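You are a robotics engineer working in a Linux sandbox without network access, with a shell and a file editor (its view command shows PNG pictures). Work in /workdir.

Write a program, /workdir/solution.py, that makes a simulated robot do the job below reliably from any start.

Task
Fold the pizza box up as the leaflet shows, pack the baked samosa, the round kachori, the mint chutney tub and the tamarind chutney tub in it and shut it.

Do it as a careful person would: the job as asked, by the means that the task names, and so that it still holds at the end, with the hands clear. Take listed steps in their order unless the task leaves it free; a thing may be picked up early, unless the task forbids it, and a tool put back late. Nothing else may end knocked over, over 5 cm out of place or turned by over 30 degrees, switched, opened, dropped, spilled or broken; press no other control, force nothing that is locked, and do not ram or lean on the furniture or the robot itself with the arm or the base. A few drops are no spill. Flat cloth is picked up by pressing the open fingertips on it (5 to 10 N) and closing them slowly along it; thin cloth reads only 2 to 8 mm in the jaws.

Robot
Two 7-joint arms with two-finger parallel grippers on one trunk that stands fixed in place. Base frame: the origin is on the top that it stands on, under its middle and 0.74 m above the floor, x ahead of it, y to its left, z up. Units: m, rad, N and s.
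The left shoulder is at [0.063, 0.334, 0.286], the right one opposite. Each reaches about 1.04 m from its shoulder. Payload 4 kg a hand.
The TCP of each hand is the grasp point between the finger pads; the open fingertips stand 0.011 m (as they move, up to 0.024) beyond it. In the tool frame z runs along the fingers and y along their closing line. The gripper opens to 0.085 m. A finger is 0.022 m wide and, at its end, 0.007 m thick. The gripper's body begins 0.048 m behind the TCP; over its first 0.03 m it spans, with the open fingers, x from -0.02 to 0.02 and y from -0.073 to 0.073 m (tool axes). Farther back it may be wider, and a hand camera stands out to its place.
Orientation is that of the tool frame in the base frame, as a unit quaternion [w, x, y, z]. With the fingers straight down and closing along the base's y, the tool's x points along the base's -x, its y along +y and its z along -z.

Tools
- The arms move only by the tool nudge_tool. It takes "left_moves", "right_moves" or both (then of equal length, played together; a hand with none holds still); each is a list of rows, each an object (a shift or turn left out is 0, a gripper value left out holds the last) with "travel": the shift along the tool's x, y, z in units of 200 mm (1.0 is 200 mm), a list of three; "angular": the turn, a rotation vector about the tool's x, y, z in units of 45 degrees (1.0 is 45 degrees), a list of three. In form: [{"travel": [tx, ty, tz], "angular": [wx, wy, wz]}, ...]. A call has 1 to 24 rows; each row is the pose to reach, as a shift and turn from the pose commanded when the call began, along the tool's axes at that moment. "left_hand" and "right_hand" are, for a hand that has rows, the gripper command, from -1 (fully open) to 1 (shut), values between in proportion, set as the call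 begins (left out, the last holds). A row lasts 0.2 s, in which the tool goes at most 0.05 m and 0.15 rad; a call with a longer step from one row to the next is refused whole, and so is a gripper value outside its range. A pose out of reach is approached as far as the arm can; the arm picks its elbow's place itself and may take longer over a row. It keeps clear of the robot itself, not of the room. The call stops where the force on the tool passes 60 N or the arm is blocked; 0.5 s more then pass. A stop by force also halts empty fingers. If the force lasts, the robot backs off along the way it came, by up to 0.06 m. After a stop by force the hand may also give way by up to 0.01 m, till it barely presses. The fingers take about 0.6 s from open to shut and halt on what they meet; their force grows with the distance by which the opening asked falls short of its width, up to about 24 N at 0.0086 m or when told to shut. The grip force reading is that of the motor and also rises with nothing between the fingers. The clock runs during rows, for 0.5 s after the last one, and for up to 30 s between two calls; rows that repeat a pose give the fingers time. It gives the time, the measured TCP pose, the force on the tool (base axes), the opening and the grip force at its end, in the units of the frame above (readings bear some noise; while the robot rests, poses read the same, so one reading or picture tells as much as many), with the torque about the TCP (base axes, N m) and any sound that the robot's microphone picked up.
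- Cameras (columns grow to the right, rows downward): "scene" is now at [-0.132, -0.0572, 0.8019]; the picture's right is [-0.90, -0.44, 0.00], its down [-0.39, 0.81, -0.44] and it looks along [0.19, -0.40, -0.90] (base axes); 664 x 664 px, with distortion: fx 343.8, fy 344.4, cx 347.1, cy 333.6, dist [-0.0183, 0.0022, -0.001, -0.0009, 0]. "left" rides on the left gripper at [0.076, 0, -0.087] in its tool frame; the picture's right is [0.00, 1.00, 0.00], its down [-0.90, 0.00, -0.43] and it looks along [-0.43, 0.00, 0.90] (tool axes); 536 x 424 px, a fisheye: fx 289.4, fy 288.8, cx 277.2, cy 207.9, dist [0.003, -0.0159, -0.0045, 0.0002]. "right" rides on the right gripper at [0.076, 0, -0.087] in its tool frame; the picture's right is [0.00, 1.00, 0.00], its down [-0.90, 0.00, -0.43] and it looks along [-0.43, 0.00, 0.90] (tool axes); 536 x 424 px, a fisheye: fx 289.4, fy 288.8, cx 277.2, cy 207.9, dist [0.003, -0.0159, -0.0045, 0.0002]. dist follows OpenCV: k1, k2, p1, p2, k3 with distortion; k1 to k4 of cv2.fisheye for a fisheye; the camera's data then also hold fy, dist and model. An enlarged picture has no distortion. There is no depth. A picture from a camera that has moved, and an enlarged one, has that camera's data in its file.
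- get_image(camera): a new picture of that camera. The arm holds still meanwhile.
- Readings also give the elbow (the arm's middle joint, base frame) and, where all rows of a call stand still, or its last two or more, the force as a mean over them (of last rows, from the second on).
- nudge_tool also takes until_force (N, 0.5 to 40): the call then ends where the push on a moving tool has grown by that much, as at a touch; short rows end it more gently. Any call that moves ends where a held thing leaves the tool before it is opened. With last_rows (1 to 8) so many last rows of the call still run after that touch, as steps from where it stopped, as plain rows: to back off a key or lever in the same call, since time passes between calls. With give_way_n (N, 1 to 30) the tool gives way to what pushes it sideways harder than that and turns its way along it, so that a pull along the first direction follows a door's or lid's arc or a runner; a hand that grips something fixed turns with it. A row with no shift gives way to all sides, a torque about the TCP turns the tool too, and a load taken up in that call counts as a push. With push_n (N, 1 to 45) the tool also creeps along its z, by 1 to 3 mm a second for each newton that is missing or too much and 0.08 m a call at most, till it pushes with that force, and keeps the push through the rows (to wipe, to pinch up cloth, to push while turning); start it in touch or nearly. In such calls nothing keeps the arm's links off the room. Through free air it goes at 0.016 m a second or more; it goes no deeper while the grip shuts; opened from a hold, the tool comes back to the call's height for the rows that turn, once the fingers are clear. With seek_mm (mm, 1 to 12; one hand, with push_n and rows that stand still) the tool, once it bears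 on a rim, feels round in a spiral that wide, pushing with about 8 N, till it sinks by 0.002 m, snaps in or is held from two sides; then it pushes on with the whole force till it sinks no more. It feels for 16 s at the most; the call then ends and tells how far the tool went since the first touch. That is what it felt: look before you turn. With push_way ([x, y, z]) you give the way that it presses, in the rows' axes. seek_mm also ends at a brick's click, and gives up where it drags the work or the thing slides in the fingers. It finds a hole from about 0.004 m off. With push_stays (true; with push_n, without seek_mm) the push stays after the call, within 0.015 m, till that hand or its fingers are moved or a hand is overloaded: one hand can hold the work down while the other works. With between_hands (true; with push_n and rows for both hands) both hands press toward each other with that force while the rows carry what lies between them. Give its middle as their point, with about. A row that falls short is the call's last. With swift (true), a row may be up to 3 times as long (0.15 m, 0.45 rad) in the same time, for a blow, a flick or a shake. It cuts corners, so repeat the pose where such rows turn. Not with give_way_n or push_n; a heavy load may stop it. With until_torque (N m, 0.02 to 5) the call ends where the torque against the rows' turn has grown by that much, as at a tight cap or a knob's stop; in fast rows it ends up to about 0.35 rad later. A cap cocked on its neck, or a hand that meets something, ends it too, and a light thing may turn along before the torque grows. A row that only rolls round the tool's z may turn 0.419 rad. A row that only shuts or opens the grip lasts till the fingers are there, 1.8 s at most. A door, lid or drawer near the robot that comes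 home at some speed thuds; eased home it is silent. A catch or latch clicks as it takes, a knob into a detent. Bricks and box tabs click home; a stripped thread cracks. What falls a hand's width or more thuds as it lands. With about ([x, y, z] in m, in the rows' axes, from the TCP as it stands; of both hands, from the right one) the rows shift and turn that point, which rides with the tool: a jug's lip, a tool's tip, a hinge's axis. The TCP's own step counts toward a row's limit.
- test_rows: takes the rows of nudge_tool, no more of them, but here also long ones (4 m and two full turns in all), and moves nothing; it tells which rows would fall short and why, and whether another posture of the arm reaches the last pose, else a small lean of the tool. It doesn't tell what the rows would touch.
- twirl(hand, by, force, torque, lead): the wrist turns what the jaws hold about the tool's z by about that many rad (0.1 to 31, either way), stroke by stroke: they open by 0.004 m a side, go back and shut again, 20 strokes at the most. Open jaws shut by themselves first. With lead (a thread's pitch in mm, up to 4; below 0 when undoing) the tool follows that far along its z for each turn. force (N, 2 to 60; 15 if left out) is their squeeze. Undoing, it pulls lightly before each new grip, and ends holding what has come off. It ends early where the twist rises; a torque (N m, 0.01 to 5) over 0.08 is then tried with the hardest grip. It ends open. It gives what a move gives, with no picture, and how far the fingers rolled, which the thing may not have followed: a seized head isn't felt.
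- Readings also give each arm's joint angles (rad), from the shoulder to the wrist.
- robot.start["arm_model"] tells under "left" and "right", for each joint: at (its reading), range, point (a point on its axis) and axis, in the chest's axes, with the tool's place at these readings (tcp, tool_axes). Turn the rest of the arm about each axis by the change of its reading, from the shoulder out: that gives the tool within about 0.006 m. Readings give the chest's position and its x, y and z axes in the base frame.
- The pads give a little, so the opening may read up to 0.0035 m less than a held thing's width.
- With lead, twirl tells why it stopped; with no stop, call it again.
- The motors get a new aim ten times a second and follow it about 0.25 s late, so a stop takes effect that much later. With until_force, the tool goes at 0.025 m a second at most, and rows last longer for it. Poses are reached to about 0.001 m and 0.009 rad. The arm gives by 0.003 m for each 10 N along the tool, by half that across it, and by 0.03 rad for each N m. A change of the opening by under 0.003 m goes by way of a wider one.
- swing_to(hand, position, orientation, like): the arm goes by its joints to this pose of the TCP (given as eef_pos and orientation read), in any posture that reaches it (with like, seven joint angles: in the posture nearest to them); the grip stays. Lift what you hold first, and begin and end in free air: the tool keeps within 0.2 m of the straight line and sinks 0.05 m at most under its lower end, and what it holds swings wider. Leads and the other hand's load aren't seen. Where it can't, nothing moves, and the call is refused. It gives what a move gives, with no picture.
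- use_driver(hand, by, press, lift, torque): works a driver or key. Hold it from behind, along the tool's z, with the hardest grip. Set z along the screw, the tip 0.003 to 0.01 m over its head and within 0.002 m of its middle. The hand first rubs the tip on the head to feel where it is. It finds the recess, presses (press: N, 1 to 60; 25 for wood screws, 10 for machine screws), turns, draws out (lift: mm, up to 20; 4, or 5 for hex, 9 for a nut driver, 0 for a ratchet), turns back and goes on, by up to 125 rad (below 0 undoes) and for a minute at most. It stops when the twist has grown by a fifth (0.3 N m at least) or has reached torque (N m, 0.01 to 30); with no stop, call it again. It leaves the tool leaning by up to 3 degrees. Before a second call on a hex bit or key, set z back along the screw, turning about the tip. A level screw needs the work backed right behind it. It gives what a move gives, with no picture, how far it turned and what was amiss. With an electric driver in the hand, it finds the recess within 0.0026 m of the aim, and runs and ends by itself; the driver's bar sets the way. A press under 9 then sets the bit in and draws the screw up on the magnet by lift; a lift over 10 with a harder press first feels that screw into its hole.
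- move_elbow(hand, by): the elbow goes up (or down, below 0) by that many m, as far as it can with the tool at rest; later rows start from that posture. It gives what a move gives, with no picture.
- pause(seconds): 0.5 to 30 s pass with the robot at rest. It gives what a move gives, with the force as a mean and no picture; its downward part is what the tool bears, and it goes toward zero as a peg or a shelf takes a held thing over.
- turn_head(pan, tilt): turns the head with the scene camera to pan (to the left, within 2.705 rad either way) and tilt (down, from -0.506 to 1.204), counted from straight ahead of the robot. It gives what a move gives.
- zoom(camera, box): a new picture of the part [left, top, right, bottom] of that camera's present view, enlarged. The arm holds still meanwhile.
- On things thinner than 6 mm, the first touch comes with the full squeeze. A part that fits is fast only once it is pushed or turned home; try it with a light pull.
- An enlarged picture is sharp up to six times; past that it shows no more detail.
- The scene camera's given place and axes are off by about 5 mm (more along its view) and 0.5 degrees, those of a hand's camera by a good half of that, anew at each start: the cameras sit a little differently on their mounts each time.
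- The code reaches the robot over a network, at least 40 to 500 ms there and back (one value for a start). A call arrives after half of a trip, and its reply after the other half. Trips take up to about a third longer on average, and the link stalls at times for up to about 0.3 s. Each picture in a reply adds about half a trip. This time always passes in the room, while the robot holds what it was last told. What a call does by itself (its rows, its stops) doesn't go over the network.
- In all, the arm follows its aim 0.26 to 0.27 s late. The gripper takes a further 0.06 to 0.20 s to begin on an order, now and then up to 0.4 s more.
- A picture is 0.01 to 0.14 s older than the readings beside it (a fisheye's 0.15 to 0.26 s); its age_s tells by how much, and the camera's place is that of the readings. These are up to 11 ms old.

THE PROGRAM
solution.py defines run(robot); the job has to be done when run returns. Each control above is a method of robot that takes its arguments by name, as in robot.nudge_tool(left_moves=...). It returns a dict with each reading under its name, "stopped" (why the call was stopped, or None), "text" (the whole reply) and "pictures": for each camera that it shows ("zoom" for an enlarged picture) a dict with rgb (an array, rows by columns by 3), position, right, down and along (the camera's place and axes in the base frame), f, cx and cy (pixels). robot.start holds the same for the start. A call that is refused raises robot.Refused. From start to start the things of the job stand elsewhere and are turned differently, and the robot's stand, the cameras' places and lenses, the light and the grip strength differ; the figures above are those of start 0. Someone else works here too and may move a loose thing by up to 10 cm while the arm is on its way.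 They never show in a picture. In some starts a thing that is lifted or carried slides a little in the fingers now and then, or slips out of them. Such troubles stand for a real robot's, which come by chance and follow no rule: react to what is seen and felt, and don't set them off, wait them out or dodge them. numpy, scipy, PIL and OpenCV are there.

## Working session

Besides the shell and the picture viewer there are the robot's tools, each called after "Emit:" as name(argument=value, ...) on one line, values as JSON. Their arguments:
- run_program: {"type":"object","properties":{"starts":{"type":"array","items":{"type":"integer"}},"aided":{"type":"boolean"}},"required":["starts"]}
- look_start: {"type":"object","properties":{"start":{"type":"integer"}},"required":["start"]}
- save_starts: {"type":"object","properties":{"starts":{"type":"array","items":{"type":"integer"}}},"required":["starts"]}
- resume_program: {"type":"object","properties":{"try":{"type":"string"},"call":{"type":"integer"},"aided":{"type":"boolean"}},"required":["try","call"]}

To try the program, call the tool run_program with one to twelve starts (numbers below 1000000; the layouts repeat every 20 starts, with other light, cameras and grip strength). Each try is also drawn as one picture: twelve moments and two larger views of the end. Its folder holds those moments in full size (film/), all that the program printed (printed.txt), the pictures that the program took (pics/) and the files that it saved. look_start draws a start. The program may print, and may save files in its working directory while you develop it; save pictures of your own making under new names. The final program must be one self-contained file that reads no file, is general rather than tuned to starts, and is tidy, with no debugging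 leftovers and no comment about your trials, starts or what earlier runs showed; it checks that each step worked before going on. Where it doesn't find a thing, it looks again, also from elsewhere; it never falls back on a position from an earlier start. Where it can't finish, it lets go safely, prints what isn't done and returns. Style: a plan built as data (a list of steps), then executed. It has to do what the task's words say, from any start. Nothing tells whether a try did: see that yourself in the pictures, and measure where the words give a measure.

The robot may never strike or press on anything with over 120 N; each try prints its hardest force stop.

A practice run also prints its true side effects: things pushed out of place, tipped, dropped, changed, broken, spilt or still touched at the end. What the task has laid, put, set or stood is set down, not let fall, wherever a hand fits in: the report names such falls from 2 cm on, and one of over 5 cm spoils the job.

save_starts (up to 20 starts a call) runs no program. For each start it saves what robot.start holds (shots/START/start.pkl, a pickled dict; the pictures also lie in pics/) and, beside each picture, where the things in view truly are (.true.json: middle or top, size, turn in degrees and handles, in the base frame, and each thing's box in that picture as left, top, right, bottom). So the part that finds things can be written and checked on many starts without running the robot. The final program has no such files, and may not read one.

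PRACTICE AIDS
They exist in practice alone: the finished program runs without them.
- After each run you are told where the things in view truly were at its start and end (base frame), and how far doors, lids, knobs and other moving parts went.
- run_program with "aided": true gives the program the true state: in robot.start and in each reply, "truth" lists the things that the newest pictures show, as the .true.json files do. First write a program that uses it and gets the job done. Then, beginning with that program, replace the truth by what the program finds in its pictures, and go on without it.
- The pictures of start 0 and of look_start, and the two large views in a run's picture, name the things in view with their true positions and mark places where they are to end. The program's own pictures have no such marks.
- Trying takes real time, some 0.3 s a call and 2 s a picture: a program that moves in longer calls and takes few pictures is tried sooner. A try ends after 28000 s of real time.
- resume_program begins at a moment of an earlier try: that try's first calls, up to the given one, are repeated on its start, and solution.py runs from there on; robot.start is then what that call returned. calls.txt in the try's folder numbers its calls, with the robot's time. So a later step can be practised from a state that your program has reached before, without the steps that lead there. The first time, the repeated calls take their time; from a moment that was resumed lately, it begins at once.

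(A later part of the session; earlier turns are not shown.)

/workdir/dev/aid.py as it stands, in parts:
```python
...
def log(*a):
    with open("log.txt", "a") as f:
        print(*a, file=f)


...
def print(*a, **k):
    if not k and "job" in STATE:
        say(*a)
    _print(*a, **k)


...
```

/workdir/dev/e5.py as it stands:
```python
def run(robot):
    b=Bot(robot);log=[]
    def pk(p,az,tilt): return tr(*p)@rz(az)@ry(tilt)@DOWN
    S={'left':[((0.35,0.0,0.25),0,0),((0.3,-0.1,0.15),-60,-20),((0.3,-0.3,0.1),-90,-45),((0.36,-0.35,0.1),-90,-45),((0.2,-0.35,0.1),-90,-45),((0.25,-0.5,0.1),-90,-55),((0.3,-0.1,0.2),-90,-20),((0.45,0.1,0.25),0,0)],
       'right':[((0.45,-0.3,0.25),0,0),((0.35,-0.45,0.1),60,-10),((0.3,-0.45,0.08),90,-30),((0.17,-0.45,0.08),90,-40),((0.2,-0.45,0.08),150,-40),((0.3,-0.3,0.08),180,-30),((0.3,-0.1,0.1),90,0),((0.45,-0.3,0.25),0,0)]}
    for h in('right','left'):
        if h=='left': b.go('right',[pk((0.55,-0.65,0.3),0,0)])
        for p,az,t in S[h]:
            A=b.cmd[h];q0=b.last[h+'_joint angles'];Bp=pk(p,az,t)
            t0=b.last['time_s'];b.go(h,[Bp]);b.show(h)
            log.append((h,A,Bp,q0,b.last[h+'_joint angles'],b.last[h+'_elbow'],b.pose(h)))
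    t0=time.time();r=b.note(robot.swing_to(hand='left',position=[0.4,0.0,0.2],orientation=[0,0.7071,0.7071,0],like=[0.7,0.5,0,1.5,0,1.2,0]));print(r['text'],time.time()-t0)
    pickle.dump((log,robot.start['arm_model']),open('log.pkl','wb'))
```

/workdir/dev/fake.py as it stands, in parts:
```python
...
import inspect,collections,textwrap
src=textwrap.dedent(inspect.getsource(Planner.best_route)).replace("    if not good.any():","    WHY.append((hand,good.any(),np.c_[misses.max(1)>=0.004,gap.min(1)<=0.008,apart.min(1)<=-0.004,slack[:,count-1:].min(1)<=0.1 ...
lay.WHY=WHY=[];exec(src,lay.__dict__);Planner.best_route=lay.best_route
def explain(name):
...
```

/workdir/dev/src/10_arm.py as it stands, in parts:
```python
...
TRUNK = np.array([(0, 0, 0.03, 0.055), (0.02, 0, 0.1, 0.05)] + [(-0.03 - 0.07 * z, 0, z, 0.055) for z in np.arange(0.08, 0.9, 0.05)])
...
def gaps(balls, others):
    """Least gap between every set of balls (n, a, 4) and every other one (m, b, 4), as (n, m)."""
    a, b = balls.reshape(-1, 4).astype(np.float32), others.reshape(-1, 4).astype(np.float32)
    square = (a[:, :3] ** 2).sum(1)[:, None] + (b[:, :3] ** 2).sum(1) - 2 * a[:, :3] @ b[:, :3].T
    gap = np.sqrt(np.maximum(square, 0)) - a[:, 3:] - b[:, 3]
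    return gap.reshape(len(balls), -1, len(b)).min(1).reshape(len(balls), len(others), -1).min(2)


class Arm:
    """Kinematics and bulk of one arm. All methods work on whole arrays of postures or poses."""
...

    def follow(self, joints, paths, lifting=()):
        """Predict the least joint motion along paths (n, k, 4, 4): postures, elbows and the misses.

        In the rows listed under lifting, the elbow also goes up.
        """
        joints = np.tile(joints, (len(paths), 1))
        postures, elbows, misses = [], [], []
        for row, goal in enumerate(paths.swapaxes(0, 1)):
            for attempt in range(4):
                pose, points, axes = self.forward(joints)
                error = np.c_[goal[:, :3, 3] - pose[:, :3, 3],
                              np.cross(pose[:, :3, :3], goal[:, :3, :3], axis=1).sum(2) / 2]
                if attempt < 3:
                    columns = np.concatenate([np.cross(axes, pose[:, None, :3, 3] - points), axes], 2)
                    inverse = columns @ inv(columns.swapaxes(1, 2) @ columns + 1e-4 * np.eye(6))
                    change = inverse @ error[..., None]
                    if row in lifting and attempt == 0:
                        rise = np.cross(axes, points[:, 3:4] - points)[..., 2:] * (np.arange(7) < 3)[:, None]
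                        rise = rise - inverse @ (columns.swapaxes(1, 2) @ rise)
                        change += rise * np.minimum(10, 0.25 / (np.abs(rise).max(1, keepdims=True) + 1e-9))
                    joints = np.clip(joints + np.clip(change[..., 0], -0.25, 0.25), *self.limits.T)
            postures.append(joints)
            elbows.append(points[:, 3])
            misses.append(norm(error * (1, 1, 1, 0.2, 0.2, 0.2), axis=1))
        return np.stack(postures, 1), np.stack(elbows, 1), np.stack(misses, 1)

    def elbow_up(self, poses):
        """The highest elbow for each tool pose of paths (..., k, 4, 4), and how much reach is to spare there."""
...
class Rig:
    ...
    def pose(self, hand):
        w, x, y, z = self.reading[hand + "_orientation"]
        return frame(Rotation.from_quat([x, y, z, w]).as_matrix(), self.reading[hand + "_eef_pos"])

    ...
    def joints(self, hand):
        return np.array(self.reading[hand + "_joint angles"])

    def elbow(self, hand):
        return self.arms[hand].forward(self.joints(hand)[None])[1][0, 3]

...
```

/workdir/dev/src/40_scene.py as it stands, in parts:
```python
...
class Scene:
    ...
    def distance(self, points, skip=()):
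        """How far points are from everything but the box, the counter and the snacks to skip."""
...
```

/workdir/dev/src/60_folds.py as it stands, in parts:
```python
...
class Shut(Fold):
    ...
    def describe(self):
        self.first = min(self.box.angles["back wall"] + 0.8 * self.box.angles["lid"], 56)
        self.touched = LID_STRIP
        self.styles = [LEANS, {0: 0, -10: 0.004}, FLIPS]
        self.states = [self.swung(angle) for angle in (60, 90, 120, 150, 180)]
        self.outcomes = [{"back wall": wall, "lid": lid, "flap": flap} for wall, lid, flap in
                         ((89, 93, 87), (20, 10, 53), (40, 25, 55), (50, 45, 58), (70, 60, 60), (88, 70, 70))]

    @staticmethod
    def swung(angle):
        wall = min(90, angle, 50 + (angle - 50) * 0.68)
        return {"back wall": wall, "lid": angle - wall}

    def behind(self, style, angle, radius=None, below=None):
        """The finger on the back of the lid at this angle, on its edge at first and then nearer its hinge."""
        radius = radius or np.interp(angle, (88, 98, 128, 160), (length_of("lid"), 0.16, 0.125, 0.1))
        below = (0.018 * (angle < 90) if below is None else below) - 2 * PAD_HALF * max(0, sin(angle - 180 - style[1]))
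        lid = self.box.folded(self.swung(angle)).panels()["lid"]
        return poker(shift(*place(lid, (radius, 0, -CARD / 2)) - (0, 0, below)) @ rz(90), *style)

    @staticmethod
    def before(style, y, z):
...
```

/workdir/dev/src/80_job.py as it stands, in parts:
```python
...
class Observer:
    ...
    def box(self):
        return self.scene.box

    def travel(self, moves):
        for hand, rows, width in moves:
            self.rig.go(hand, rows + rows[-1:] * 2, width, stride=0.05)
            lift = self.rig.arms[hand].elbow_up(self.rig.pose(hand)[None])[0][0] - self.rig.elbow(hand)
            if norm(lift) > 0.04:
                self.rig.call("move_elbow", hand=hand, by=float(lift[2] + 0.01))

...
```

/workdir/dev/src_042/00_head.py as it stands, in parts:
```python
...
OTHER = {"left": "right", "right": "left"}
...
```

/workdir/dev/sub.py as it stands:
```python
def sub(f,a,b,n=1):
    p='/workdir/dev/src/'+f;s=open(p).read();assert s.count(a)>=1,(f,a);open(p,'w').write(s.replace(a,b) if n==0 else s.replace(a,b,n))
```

```bash
cd /workdir/dev; cat > /tmp/ed.py <<'EOF'
from sub import sub
sub('10_arm.py','''(np.arange(7) < 3)[:, None]
''','''(np.arange(7) < 3)[:, None]
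                        rise *= self.can_lift(joints)[:, None, None]
''')
sub('10_arm.py','''    def follow(self, joints''','''    @staticmethod
    def can_lift(joints):
        """Lifting an elbow that is behind the shoulder would wind the upper arm to its limit."""
        return np.abs(joints[..., 2]) < 1.5

    def follow(self, joints''')
sub('80_job.py','''            lift = self.rig.arms[hand].elbow_up(self.rig.pose(hand)[None])[0][0] - self.rig.elbow(hand)
            if norm(lift) > 0.04:''','''            lift = self.rig.arms[hand].elbow_up(self.rig.pose(hand)[None])[0][0] - self.rig.elbow(hand)
            if norm(lift) > 0.04 and Arm.can_lift(self.rig.joints(hand)):''')
s=open('/workdir/dev/fake.py').read()
s=s.replace("joints[np.argmin(misses.max(1)),count-1].round(1)))","joints[np.argmin(misses.max(1)),count-1].round(1),culprit(self,hand,gap,misses,moving,routes,paths)))")
s=s.replace("lay.WHY=WHY=[]","""def culprit(self,hand,gap,misses,moving,routes,paths):
    i=np.argmax(gap.min(1)-(misses.max(1)>0.004));k=np.argmin(gap[i]);b=moving[i,k]
    o={'scene':self.scene.distance(b[:,:3])-b[:,3],'box':self.scene.box.distance(b[:,:3])-b[:,3],'trunk':gaps(b[:-2,None],TRUNK[None])[:,0],'ostub':gaps(b[:-2,None],self.rig.arms[OTHER[hand]].stub[None])[:,0],'stub':gaps(b[:-10,None],self.rig.arms[hand].stub[None])[:,0]}
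    n=min(o,key=lambda n:o[n].min());return f'route {i} row {k}/{len(routes[i])} at {paths[i,k,:3,3].round(2)} gap {gap[i,k]:.3f} {n} ball {o[n].argmin()} {o[n].min():.3f}'
lay.culprit=culprit
lay.WHY=WHY=[]""")
open('/workdir/dev/fake.py','w').write(s)
EOF
PYTHONPATH=. python3 /tmp/ed.py
export OMP_NUM_THREADS=1; (timeout 170 python3 -u fake.py -v -s0 14 > /tmp/f1.txt 2>&1 &); timeout 170 python3 -u fake.py -v -s0 2 19 > /tmp/f2.txt 2>&1; cat /tmp/f1.txt /tmp/f2.txt | grep -v "^   survey" | cut -c1-270
```

```text
start 14
  survey 8 photos 35
      why survey/slide  reach 114 [miss gap apart slack jump] gap0 gapN apartN
         right False [1.  0.  0.  1.  0.3] 0.03 0.03 0.035 [ 0.29 -0.72  0.29] [ 0.28 -0.66  0.11] [ 1.9 -0.5  3.   1.2 -0.   1.6  1.2] [ 2.2 -0.6  3.1  1.8  0.3  0.9  0.7] route 0 row 0/5 at [ 0.29 -0.71  0.26] gap 0.030 scene ball 35 0.110
         right False [1.  0.  0.  1.  0.3] 0.03 0.03 0.49 [ 0.29 -0.72  0.29] [ 0.28 -0.66  0.11] [ 1.9 -0.5  3.   1.2 -0.   1.6  1.2] [ 2.2 -0.6  3.1  1.8  0.3  0.9  0.7] route 0 row 0/5 at [ 0.29 -0.71  0.26] gap 0.030 scene ball 35 0.110
         right False [1.  0.  0.  1.  0.4] 0.03 0.03 0.562 [ 0.29 -0.72  0.29] [ 0.28 -0.66  0.11] [ 1.9 -0.5  3.   1.2 -0.   1.6  1.2] [ 2.2 -0.5  3.   2.   0.5  0.8  1.1] route 0 row 0/7 at [ 0.29 -0.71  0.27] gap 0.030 scene ball 35 0.110
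         left False [0.8 0.  0.  1.  0. ] 0.03 0.03 0.567 [ 0.07 -0.12  0.12] [0.42 0.3  0.34] [ 1.4  0.8  0.   1.3 -0.3  1.4 -0.4] [ 0.   0.1 -0.1  1.6  0.   1.4  3. ] route 0 row 0/21 at [ 0.09 -0.1   0.13] gap 0.030 scene ball 9 0.046
         right False [1. 0. 0. 1. 0.] 0.03 0.03 0.632 [ 0.29 -0.72  0.29] [ 0.28 -0.66  0.11] [ 1.9 -0.5  3.   1.2 -0.   1.6  1.2] [ 2.2 -0.5  3.1  2.   0.4  0.8 -2. ] route 0 row 0/22 at [ 0.29 -0.72  0.29] gap 0.030 scene ball 35 0.109
         right False [0.6 0.5 0.  1.  0. ] 0.03 0.03 0.614 [ 0.29 -0.72  0.29] [ 0.29 -0.65  0.11] [ 1.9 -0.5  3.   1.2 -0.   1.6  1.2] [ 1.9 -0.6  3.1  1.8 -0.2  0.9 -0.7] route 2 row 0/18 at [ 0.29 -0.72  0.29] gap 0.030 scene ball 35 0.109
Setback: no hand can slide the box
Stopped: no hand can slide the box. Not done: fold the left side, fold the right side, fold the left front ear, fold the right front ear, fold the left back ear, fold the right back ear, fold the front wall, fold the left back ear, fold the right back ear, fold the back
     ! ('survey/slide ', 'room right clutter 1 ball 33 in pay>slide') 0.001
     ! ('survey/slide ', 'snack right in pay>slide') 0.001
   time 135 calls 52 lifts 5 pics 17 cpu 45
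start 2
  survey 8 photos 37
      why survey/fold left side team_up 336 [miss gap apart slack jump] gap0 gapN apartN
         left False [0.5 0.6 0.  0.5 0. ] 0.03 0.03 0.03 [0.42 0.3  0.34] [ 0.26 -0.32  0.1 ] [ 0.6  0.1  0.7  1.6 -0.1  1.4  1.6] [ 1.9  0.9  0.7  1.7  0.2  0.1 -1.1] route 14 row 21/22 at [ 0.26 -0.32  0.1 ] gap -0.082 trunk ball 29 -0.082
         right False [1.  0.  0.  1.  0.5] 0.03 0.03 0.246 [ 0.24 -0.43  0.29] [ 0.5  -0.12  0.34] [-0.9 -0.3 -0.1  2.2 -0.2  1.2 -2.4] [ 0.9  0.5  0.7  1.2 -0.3  1.5 -3.1] route 0 row 0/9 at [ 0.27 -0.39  0.3 ] gap 0.030 scene ball 35 0.065
         left False [0.5 0.6 0.  0.5 0. ] 0.03 0.03 0.039 [0.42 0.3  0.34] [ 0.26 -0.32  0.1 ] [ 0.6  0.1  0.7  1.6 -0.1  1.4  1.6] [ 1.9  0.9  0.7  1.7  0.2  0.1 -1.1] route 14 row 21/22 at [ 0.26 -0.32  0.1 ] gap -0.082 trunk ball 29 -0.082
         left False [0.5 0.5 0.  0.5 0. ] 0.03 0.03 0.061 [0.42 0.3  0.34] [ 0.26 -0.32  0.1 ] [ 0.6  0.1  0.7  1.6 -0.1  1.4  1.6] [ 1.9  0.9  0.7  1.7  0.2  0.1 -1.1] route 14 row 21/22 at [ 0.26 -0.32  0.1 ] gap -0.082 trunk ball 29 -0.082
         left False [0.5 0.5 0.  0.5 0. ] 0.03 0.03 0.051 [0.42 0.3  0.34] [ 0.26 -0.32  0.1 ] [ 0.6  0.1  0.7  1.6 -0.1  1.4  1.6] [ 1.9  0.9  0.7  1.7  0.2  0.1 -1.1] route 14 row 21/22 at [ 0.26 -0.32  0.1 ] gap -0.082 trunk ball 29 -0.082
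         right False [1.  0.5 0.  0.5 0.5] 0.03 0.03 0.415 [ 0.24 -0.43  0.29] [ 0.42 -0.3   0.34] [-0.9 -0.3 -0.1  2.2 -0.2  1.2 -2.4] [ 0.7  0.1  0.7  1.6 -0.1  1.4 -3.1] route 0 row 0/5 at [ 0.28 -0.4   0.3 ] gap 0.030 scene ball 35 0.066
Setback: the hands have no room to fold the left side
Stopped: the hands have no room to fold the left side. Not done: fold the left side, fold the right side, fold the left front ear, fold the right front ear, fold the left back ear, fold the right back ear, fold the front wall, fold the left back ear, fold the right back
   time 108 calls 37 lifts 7 pics 17 cpu 64
start 19
      why survey reach 0 [miss gap apart slack jump] gap0 gapN apartN
      why survey reach 0 [miss gap apart slack jump] gap0 gapN apartN
      why survey reach 0 [miss gap apart slack jump] gap0 gapN apartN
  survey 5 photos 28
      why survey/calibrate  reach 65 [miss gap apart slack jump] gap0 gapN apartN
         right False [0.5 1.  1.  0.5 0.2] 0.019 -0.047 -0.051 [ 0.33 -0.36  0.29] [ 0.33 -0.28  0.29] [-0.1  0.1  0.1  1.9 -0.1  1.4 -2.1] [ 0.1  0.1 -0.2  1.8  0.1  1.4  0.4] route 4 row 34/25 at [ 0.33 -0.28  0.29] gap -0.047 scene ball 17 0.079
         left False [0.5 1.  0.  0.5 0.1] 0.03 -0.267 0.547 [ 0.28 -0.26  0.29] [0.38 0.55 0.34] [ 1.2  0.7  0.1  1.  -0.1  1.3 -1.9] [-0.5  0.2  0.1  1.5 -0.   1.4  2.2] route 0 row 18/19 at [0.38 0.55 0.34] gap -0.267 scene ball 23 -0.279
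         left False [0.5 1.  0.  0.5 0. ] 0.03 -0.044 0.4 [ 0.28 -0.26  0.29] [0.5  0.12 0.34] [ 1.2  0.7  0.1  1.  -0.1  1.3 -1.9] [ 0.4  0.4 -0.1  1.2  0.   1.5  2.7] route 1 row 29/30 at [0.5  0.12 0.34] gap -0.044 scene ball 23 -0.056
         left False [0.8 1.  0.  0.2 0.4] 0.03 -0.274 0.6 [ 0.28 -0.26  0.29] [0.08 0.82 0.34] [ 1.2  0.7  0.1  1.  -0.1  1.3 -1.9] [ 1.  -0.6  2.   1.2  0.6  1.6 -0.5] route 4 row 30/31 at [0.08 0.82 0.34] gap -0.274 scene ball 14 -0.286
         left False [0.5 1.  0.  0.5 0. ] 0.03 -0.267 0.566 [ 0.28 -0.26  0.29] [0.38 0.55 0.34] [ 1.2  0.7  0.1  1.  -0.1  1.3 -1.9] [-0.2  0.2  0.5  1.6 -0.1  1.4 -2.4] route 0 row 18/19 at [0.38 0.55 0.34] gap -0.267 scene ball 23 -0.279
         left False [0.5 1.  0.  0.5 0.2] 0.03 -0.321 0.602 [ 0.28 -0.26  0.29] [0.25 0.72 0.34] [ 1.2  0.7  0.1  1.  -0.1  1.3 -1.9] [-0.9  0.3  0.3  1.4 -0.1  1.5 -0.4] route 0 row 21/22 at [0.25 0.72 0.34] gap -0.321 scene ball 14 -0.333
      why survey/fold left side team_up 54 [miss gap apart slack jump] gap0 gapN apartN
         left False [0.5 1.  0.9 0.5 0.5] 0.022 0.004 0.023 [ 0.28 -0.26  0.29] [ 0.35 -0.33  0.1 ] [ 1.2  0.7  0.1  1.  -0.1  1.3 -1.9] [ 1.7  0.9  0.6  1.6  0.7  0.  -1.4] route 0 row 16/17 at [ 0.35 -0.33  0.1 ] gap -0.002 trunk ball 29 -0.014
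         right False [0.5 1.  1.  0.5 0. ] 0.019 -0.041 -0.045 [ 0.33 -0.36  0.29] [ 0.5  -0.12  0.34] [-0.5  0.1 -0.3  1.9 -0.1  1.4  1.1] [ 0.4  0.4 -0.1  1.2  0.   1.5  2.7] route 4 row 38/19 at [ 0.5  -0.12  0.34] gap -0.041 scene ball 1 0.023
         right False [0.5 1.  0.6 1.  0. ] 0.019 0.008 0.004 [ 0.33 -0.36  0.29] [ 0.42 -0.3   0.34] [-0.5  0.1 -0.3  1.9 -0.1  1.4  1.1] [-0.3  0.1 -0.4  1.6  0.1  1.4  3. ] route 4 row 18/19 at [ 0.42 -0.3   0.34] gap 0.008 scene ball 8 0.128
         right False [0.5 1.  1.  0.5 0. ] 0.019 -0.005 -0.009 [ 0.33 -0.36  0.29] [ 0.5  -0.12  0.34] [-0.5  0.1 -0.3  1.9 -0.1  1.4  1.1] [ 0.4  0.4 -0.   1.2  0.   1.5  1.1] route 14 row 49/11 at [ 0.5  -0.12  0.34] gap -0.042 scene ball 1 0.022
         left False [0.5 1.  0.9 0.5 0. ] 0.016 0.018 0.014 [ 0.28 -0.26  0.29] [ 0.35 -0.33  0.1 ] [ 1.2  0.7  0.1  1.  -0.1  1.3 -1.9] [ 1.1  0.9 -0.   1.3 -0.1  0.5  0.3] route 0 row 7/17 at [ 0.31 -0.29  0.2 ] gap -0.016 scene ball 35 0.070
      why survey/fold right side team_up 192 [miss gap apart slack jump] gap0 gapN apartN
         left False [0.5 0.5 0.  0.5 0. ] 0.03 0.03 0.03 [ 0.28 -0.2   0.27] [ 0.31 -0.37  0.1 ] [ 0.9  0.4 -0.2  1.5 -0.1  0.8  0.8] [ 1.7  1.   0.6  1.5  0.4  0.1 -1.1] route 14 row 21/22 at [ 0.31 -0.37  0.1 ] gap -0.028 trunk ball 29 -0.034
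         left False [0.5 0.9 0.9 0.5 0. ] 0.03 0.011 0.007 [ 0.28 -0.2   0.27] [ 0.31 -0.37  0.1 ] [ 0.9  0.4 -0.2  1.5 -0.1  0.8  0.8] [ 1.7  1.   0.6  1.5  0.4  0.1 -1.1] route 6 row 13/15 at [ 0.31 -0.37  0.15] gap -0.038 trunk ball 29 -0.043
         left False [0.5 0.5 0.  0.5 0. ] 0.03 0.03 0.028 [ 0.28 -0.2   0.27] [ 0.31 -0.37  0.1 ] [ 0.9  0.4 -0.2  1.5 -0.1  0.8  0.8] [ 1.7  1.   0.6  1.5  0.4  0.1 -1.1] route 14 row 21/22 at [ 0.31 -0.37  0.1 ] gap -0.028 trunk ball 29 -0.034
         right False [0.5 0.  0.  1.  0. ] 0.03 0.03 0.056 [ 0.28 -0.44  0.27] [ 0.42 -0.3   0.34] [-0.9  0.1 -0.   1.9 -0.3  1.4 -1.4] [-0.3  0.2 -0.5  1.6  0.1  1.4  3. ] route 1 row 0/43 at [ 0.29 -0.44  0.28] gap 0.030 stub ball 8 0.146
         left False [0.5 0.5 0.  0.5 0. ] 0.03 0.03 0.055 [ 0.28 -0.2   0.27] [ 0.29 -0.35  0.1 ] [ 0.9  0.4 -0.2  1.5 -0.1  0.8  0.8] [ 1.8  1.   0.7  1.6  0.2  0.1 -1. ] route 14 row 21/22 at [ 0.29 -0.35  0.1 ] gap -0.048 trunk ball 29 -0.060
         left False [0.5 0.5 0.  0.5 0. ] 0.03 0.03 0.044 [ 0.28 -0.2   0.27] [ 0.29 -0.35  0.1 ] [ 0.9  0.4 -0.2  1.5 -0.1  0.8  0.8] [ 1.8  1.   0.7  1.6  0.2  0.1 -1. ] route 14 row 21/22 at [ 0.29 -0.35  0.1 ] gap -0.048 trunk ball 29 -0.060
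      why survey/fold right front ear team_up 121 [miss gap apart slack jump] gap0 gapN apartN
         left False [0.5 0.7 0.  0.5 0.5] 0.03 0.03 0.046 [ 0.28 -0.2   0.27] [ 0.29 -0.34  0.1 ] [ 1.1  0.4  0.   1.5 -0.3  0.8  1.4] [ 1.8  0.9  0.7  1.6 -0.1  0.1 -0.7] route 14 row 25/26 at [ 0.29 -0.34  0.1 ] gap -0.052 trunk ball 29 -0.064
         left False [0.5 0.7 0.  0.5 0.5] 0.03 0.03 0.063 [ 0.28 -0.2   0.27] [ 0.29 -0.34  0.1 ] [ 1.1  0.4  0.   1.5 -0.3  0.8  1.4] [ 1.8  0.9  0.7  1.6 -0.1  0.1 -0.7] route 14 row 25/26 at [ 0.29 -0.34  0.1 ] gap -0.052 trunk ball 29 -0.064
         left False [0.5 0.9 0.6 0.5 0.5] 0.03 0.028 0.024 [ 0.28 -0.2   0.27] [ 0.29 -0.34  0.1 ] [ 1.1  0.4  0.   1.5 -0.3  0.8  1.4] [ 1.8  0.9  0.7  1.6 -0.1  0.1 -0.7] route 14 row 25/26 at [ 0.29 -0.34  0.1 ] gap -0.052 trunk ball 29 -0.064
         left False [0.5 0.6 0.  0.5 0. ] 0.03 0.03 0.043 [ 0.28 -0.2   0.27] [ 0.31 -0.36  0.1 ] [ 1.1  0.4  0.   1.5 -0.3  0.8  1.4] [ 1.7  1.   0.6  1.5 -0.   0.1 -0.7] route 14 row 24/26 at [ 0.31 -0.36  0.14] gap -0.035 trunk ball 29 -0.041
         left False [0.5 0.7 0.  0.5 0.5] 0.03 0.03 0.044 [ 0.28 -0.2   0.27] [ 0.29 -0.34  0.1 ] [ 1.1  0.4  0.   1.5 -0.3  0.8  1.4] [ 1.8  0.9  0.7  1.6 -0.1  0.1 -0.7] route 14 row 25/26 at [ 0.29 -0.34  0.1 ] gap -0.052 trunk ball 29 -0.064
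         left False [0.5 0.8 0.6 0.5 0. ] 0.03 0.03 0.041 [ 0.28 -0.2   0.27] [ 0.3  -0.35  0.1 ] [ 1.1  0.4  0.   1.5 -0.3  0.8  1.4] [ 1.5  0.9  0.3  1.4  0.4  0.3 -1. ] route 14 row 24/25 at [ 0.3  -0.35  0.1 ] gap -0.016 trunk ball 29 -0.016
      why survey/slide  reach 33 [miss gap apart slack jump] gap0 gapN apartN
         right False [0.5 1.  1.  0.5 0.2] 0.03 0.001 -0.003 [ 0.28 -0.39  0.29] [ 0.35 -0.28  0.13] [-0.6 -0.1 -0.1  2.  -0.2  1.3  1.4] [ 0.1  0.4 -0.   2.1 -0.1  0.9 -0.2] route 4 row 8/10 at [ 0.35 -0.28  0.16] gap -0.006 scene ball 9 0.057
         left False [0.5 1.  0.  0.5 0. ] 0.03 -0.267 0.537 [ 0.29 -0.25  0.27] [0.38 0.55 0.34] [ 1.3  0.5  0.4  1.4 -0.5  1.  -1.8] [-0.4  0.2  0.3  1.6 -0.1  1.4  2.2] route 0 row 21/22 at [0.38 0.55 0.34] gap -0.267 scene ball 23 -0.279
         left False [0.5 1.  0.  0.5 0. ] 0.03 -0.044 0.4 [ 0.29 -0.25  0.27] [0.5  0.12 0.34] [ 1.3  0.5  0.4  1.4 -0.5  1.  -1.8] [ 0.4  0.4 -0.   1.2  0.   1.5  2.7] route 1 row 32/33 at [0.5  0.12 0.34] gap -0.044 scene ball 23 -0.056
         left False [0.8 1.  0.  0.2 0.4] 0.03 -0.274 0.598 [ 0.29 -0.25  0.27] [0.08 0.82 0.34] [ 1.3  0.5  0.4  1.4 -0.5  1.  -1.8] [ 0.9 -0.7  1.7  1.2  0.7  1.7 -0.6] route 4 row 31/31 at [0.08 0.82 0.34] gap -0.274 scene ball 14 -0.286
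```

```bash
cd /workdir/runs; python3 - <<'EOF'
import re,glob,numpy as np
np.set_printoptions(precision=2,suppress=True,linewidth=200)
for f in sorted(glob.glob('040_*/log.txt')):
    Q=[np.array(m.split(),float) for m in re.findall(r' q \[([^\]]*)\]',open(f).read())]
    Q=np.array(Q);print(f[9:12],len(Q),'min',Q.min(0),'max',Q.max(0),'|q3|>1.5:',(abs(Q[:,2])>1.5).sum(), 'q2<-.15',(Q[:,1]<-0.15).sum())
EOF
grep -l swing_to ../dev/*.py ../dev/src*/*.py */calls.txt 2>/dev/null | head
```

```text
100 263 min [-1.59 -0.59 -2.75  0.48 -1.13 -0.32 -2.54] max [1.82 1.4  1.12 2.5  1.34 1.8  2.45] |q3|>1.5: 7 q2<-.15 7
101 263 min [-1.91 -0.16 -0.78  0.58 -0.99  0.23 -2.56] max [1.51 1.36 0.99 2.32 0.47 1.77 2.41] |q3|>1.5: 0 q2<-.15 2
102 94 min [-1.04 -0.29 -0.95  0.57 -0.55  0.16 -2.79] max [1.77 1.1  1.12 2.43 1.97 1.78 2.44] |q3|>1.5: 0 q2<-.15 2
103 22 min [-0.94 -0.81 -0.04  0.73 -0.56  1.39 -0.64] max [2.66 0.77 2.57 1.86 0.81 1.79 3.  ] |q3|>1.5: 7 q2<-.15 3
105 110 min [-1.47 -0.14 -0.52  0.66 -0.67  0.71 -2.57] max [1.46 1.17 1.13 2.2  0.23 1.79 2.48] |q3|>1.5: 0 q2<-.15 0
106 120 min [-1.17 -0.25 -0.63  0.39 -0.69  0.46 -2.49] max [1.26 1.15 0.87 2.35 0.19 1.88 2.47] |q3|>1.5: 0 q2<-.15 4
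107 111 min [-1.3  -0.4  -0.98  0.72 -0.52  0.35 -2.39] max [1.88 1.22 0.75 2.4  0.87 1.78 2.7 ] |q3|>1.5: 0 q2<-.15 7
108 248 min [-1.14 -0.23 -1.4   0.42 -0.89  0.23 -2.41] max [1.53 1.33 1.15 2.3  0.65 1.8  2.28] |q3|>1.5: 0 q2<-.15 3
111 218 min [-0.93 -0.25 -0.85  0.71 -0.75  0.44 -2.79] max [1.43 1.17 1.21 2.35 0.58 1.78 2.45] |q3|>1.5: 0 q2<-.15 7
114 102 min [-1.22 -0.7  -0.86  0.36 -1.08  0.34 -2.61] max [1.92 1.01 1.28 2.5  0.58 1.89 2.46] |q3|>1.5: 0 q2<-.15 4
118 78 min [-0.92 -0.77 -0.78  0.73 -0.72  0.29 -1.78] max [2.69 0.93 2.51 2.44 0.68 1.78 3.02] |q3|>1.5: 15 q2<-.15 20
119 284 min [-1.18 -0.57 -0.75  0.63 -0.97  0.25 -2.42] max [1.52 1.44 1.03 2.44 0.87 1.74 2.65] |q3|>1.5: 0 q2<-.15 6
../dev/e5.py
015_start0/calls.txt
```

```bash
cd /workdir; grep -n -B3 -A6 swing_to dev/e5.py | cut -c1-200; cut -c1-260 runs/015_start0/printed.txt | tail -22; grep -n " q \[" runs/040_start118/log.txt | sed 's/tip.*q \[/q [/' | cut -c1-90 | sed -n 1,50p
```

```text
9-            A=b.cmd[h];q0=b.last[h+'_joint angles'];Bp=pk(p,az,t)
10-            t0=b.last['time_s'];b.go(h,[Bp]);b.show(h)
11-            log.append((h,A,Bp,q0,b.last[h+'_joint angles'],b.last[h+'_elbow'],b.pose(h)))
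12:    t0=time.time();r=b.note(robot.swing_to(hand='left',position=[0.4,0.0,0.2],orientation=[0,0.7071,0.7071,0],like=[0.7,0.5,0,1.5,0,1.2,0]));print(r['text'],time.time()-t0)
13-    pickle.dump((log,robot.start['arm_model']),open('log.pkl','wb'))
 t 34.6 p [ 0.3013 -0.0989  0.199 ] err [ 1.3  1.1 -1. ] [-0.004 -0.005  0.001] F [-0.4  0.1  0.3] w 0.0854 g 0.1 
 t 37.7 p [0.4479 0.0997 0.2499] err [-2.1 -0.3 -0.1] [ 0.002  0.004 -0.002] F [ 0.2  0.3 -0.1] w 0.0854 g 0.0 
time_s: 50.0
left_eef_pos: [0.4, -0.0002, 0.2002]
left_orientation: [-0.001, 0.707, 0.707, -0.002]
left_ft_force: [0.7, -0.5, 0.2]
left_moment: [0.01, 0.02, 0.01]
left_grip_width: 0.0854
left_finger_force: 0.0
left_joint angles: [1.333, 0.609, 0.922, 1.597, -0.515, 1.197, -1.876]
left_elbow: [0.1216, 0.0945, 0.6302]
right_eef_pos: [0.5499, -0.6499, 0.3005]
right_orientation: [0.0, -0.001, 1.0, 0.001]
right_ft_force: [0.6, 0.1, -0.1]
right_moment: [-0.03, -0.02, -0.02]
right_grip_width: 0.0853
right_finger_force: 0.0
right_joint angles: [-0.351, 0.73, 0.578, 0.876, -0.374, 1.621, -2.356]
right_elbow: [0.3212, -0.4317, 0.5974]
chest position: [-0.0, 0.0001, 0.2858]
chest axes: [[1.0, 0.0, 0.0], [0.0, 1.0, 0.0], [0.0, 0.0, 1.0]]
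head pan, tilt: [-1.115, 1.115] 8.778438329696655
1:1.6 rt2.2 nudge_ l n4  q [ 0.75  0.39 -0.14  1.26  0.05  1.49  2.26] 
2:3.3 rt2.3 nudge_ r n4  q [ 2.07 -0.71  1.3   1.65  0.68  1.68  2.39] 
3:6.0 rt4.0 move_e r n0 0.10379646343974112 q [ 2.16 -0.2   2.06  1.64  0.18  1.41  3.02] 
4:8.3 rt4.1 turn_h r n0  q [ 2.16 -0.2   2.06  1.64  0.18  1.41  3.02] 
6:11.2 rt3.5 turn_h r n0  q [ 2.16 -0.2   2.06  1.64  0.18  1.41  3.02] 
8:14.0 rt3.8 turn_h r n0  q [ 2.16 -0.2   2.06  1.64  0.18  1.41  3.02] 
10:18.5 rt6.7 nudge_ l n13  q [ 0.88  0.2   0.17  1.52 -0.04  1.41  0.65] 
11:21.8 rt5.3 nudge_ l n12  q [ 0.92  0.07  0.28  1.68 -0.02  1.39 -0.63] 
13:26.3 rt6.2 nudge_ r n14  q [ 2.26 -0.03  1.93  1.62  0.02  1.51  1.04] 
14:29.8 rt5.4 nudge_ r n13  q [ 2.69 -0.14  1.93  1.7   0.14  1.4  -0.78] 
15:31.0 rt2.9 move_e r n0 0.012138824986401167 q [ 2.69 -0.14  1.93  1.7   0.14  1.4  -0.7
17:34.2 rt4.4 nudge_ l n8  q [ 0.69 -0.15  0.69  1.85  0.09  1.4  -0.02] 
18:35.4 rt1.9 move_e l n0 0.01216712671878605 q [ 0.69 -0.15  0.69  1.85  0.09  1.4  -0.02
20:39.7 rt5.9 nudge_ r n13  q [ 1.89  0.22  2.3   1.87 -0.17  1.43  0.44] 
21:41.4 rt2.9 move_e r n0 0.01986905046468556 q [ 2.15  0.16  2.48  1.86 -0.1   1.41  0.35
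23:44.6 rt4.3 nudge_ l n8  q [ 0.08  0.27  1.14  1.59 -0.25  1.44  1.09] 
24:46.3 rt2.5 move_e l n0 0.020191368938941127 q [-0.09  0.21  0.89  1.58 -0.17  1.43  0.9
26:50.4 rt7.1 nudge_ r n13  q [ 1.78 -0.19  2.51  1.58  0.11  1.4   0.73] 
28:53.5 rt4.2 nudge_ l n8  q [-0.84  0.76  0.76  0.74 -0.51  1.78  1.34] 
29:55.2 rt4.3 move_e l n0 0.025465117281793563 q [-0.92  0.73  0.5   0.73 -0.33  1.74  1.2
31:61.2 rt6.6 turn_h r n0  q [ 1.78 -0.19  2.51  1.58  0.11  1.4   0.72] 
33:64.0 rt3.1 turn_h r n0  q [ 1.78 -0.19  2.51  1.58  0.11  1.4   0.72] 
35:66.8 rt3.5 turn_h r n0  q [ 1.78 -0.19  2.51  1.58  0.11  1.4   0.72] 
42:83.9 rt17.7 nudge_ r n21  q [ 1.99  0.51  1.25  2.37 -0.54  0.96  0.56] 
43:86.3 rt3.6 move_e r n0 0.04940501418506537 q [ 1.57  0.31  0.62  2.36 -0.27  0.81  0.14
45:88.2 rt2.2 nudge_ r n2  q [ 1.45  0.49  0.5   2.42 -0.45  0.61  0.31] 
46:90.7 rt3.4 nudge_ r n8 12 q [ 1.36  0.6   0.39  2.44 -0.56  0.48  0.41] 
47:92.8 rt3.9 nudge_ r n1  q [ 1.35  0.6   0.38  2.44 -0.56  0.48  0.41] 
48:94.3 rt2.8 nudge_ r n3  q [ 1.54  0.31  0.59  2.35 -0.26  0.81  0.12] 
49:98.0 rt6.3 nudge_ r n13  q [ 0.24  0.63  0.52  1.76 -0.06  0.78  1.78] 
50:99.4 rt3.1 move_e r n0 0.021049142065103103 q [0.14 0.61 0.36 1.75 0.08 0.78 1.66] 
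51:101.0 rt60.7 nudge_ r n3  q [0.13 0.74 0.33 1.81 0.07 0.58 1.62] 
52:105.6 rt7.2 nudge_ r n4 3 q [0.13 0.78 0.32 1.82 0.07 0.55 1.62] stopped in row 4 (righ
54:106.9 rt2.8 nudge_ r n1  q [0.13 0.78 0.32 1.82 0.07 0.55 1.62] 
55:108.5 rt2.0 nudge_ r n3  q [0.13 0.6  0.33 1.76 0.11 0.77 1.64] 
59:113.2 rt6.4 nudge_ r n14  q [ 1.6   0.31  0.97  1.64 -0.17  1.39 -0.28] 
60:116.9 rt6.9 nudge_ r n14  q [ 1.81  0.93  0.88  1.35 -0.72  1.2  -1.4 ] 
61:119.2 rt3.8 move_e r n0 0.05566048367290654 q [ 1.54  0.8   0.31  1.34 -0.26  1.04 -1.7
63:121.7 rt4.8 nudge_ r n5  q [ 1.53  0.92  0.28  1.4  -0.3   0.87 -1.69] 
64:125.0 rt13.9 nudge_ r n12  q [ 1.5   0.72  0.25  1.88 -0.31  0.57 -1.58] 
65:126.7 rt3.8 nudge_ r n3  q [ 1.55  0.56  0.32  1.83 -0.24  0.78 -1.64] 
66:129.4 rt6.2 nudge_ r n8  q [ 1.46  0.12  0.22  1.8  -0.1   1.03 -1.21] 
71:134.8 rt10.8 nudge_ l n15  q [-0.58 -0.39  0.15  1.92 -0.02  1.51  2.49] 
72:138.7 rt9.2 nudge_ l n15  q [-0.12 -0.77 -0.78  2.12 -0.41  1.44  2.64] 
73:142.4 rt6.0 move_e l n0 0.11703880795232756 q [ 1.06 -0.29 -0.44  2.13  0.09  1.25  1.6
75:147.8 rt8.9 nudge_ r n15  q [ 0.58  0.12  0.57  1.64 -0.07  1.4   1.57] 
76:151.4 rt6.7 nudge_ l n14  q [ 0.6  -0.19 -0.34  2.06 -0.09  1.27  0.56] 
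77:155.2 rt7.4 nudge_ l n14  q [ 0.4   0.02 -0.3   1.91 -0.13  1.38 -0.65] 
79:160.7 rt8.5 nudge_ l n15  q [ 0.03  0.12 -0.06  1.63  0.    1.39  1.49] 
80:164.6 rt7.9 nudge_ r n15  q [ 1.11  0.52  0.    1.23 -0.19  1.49  2.04] 
```

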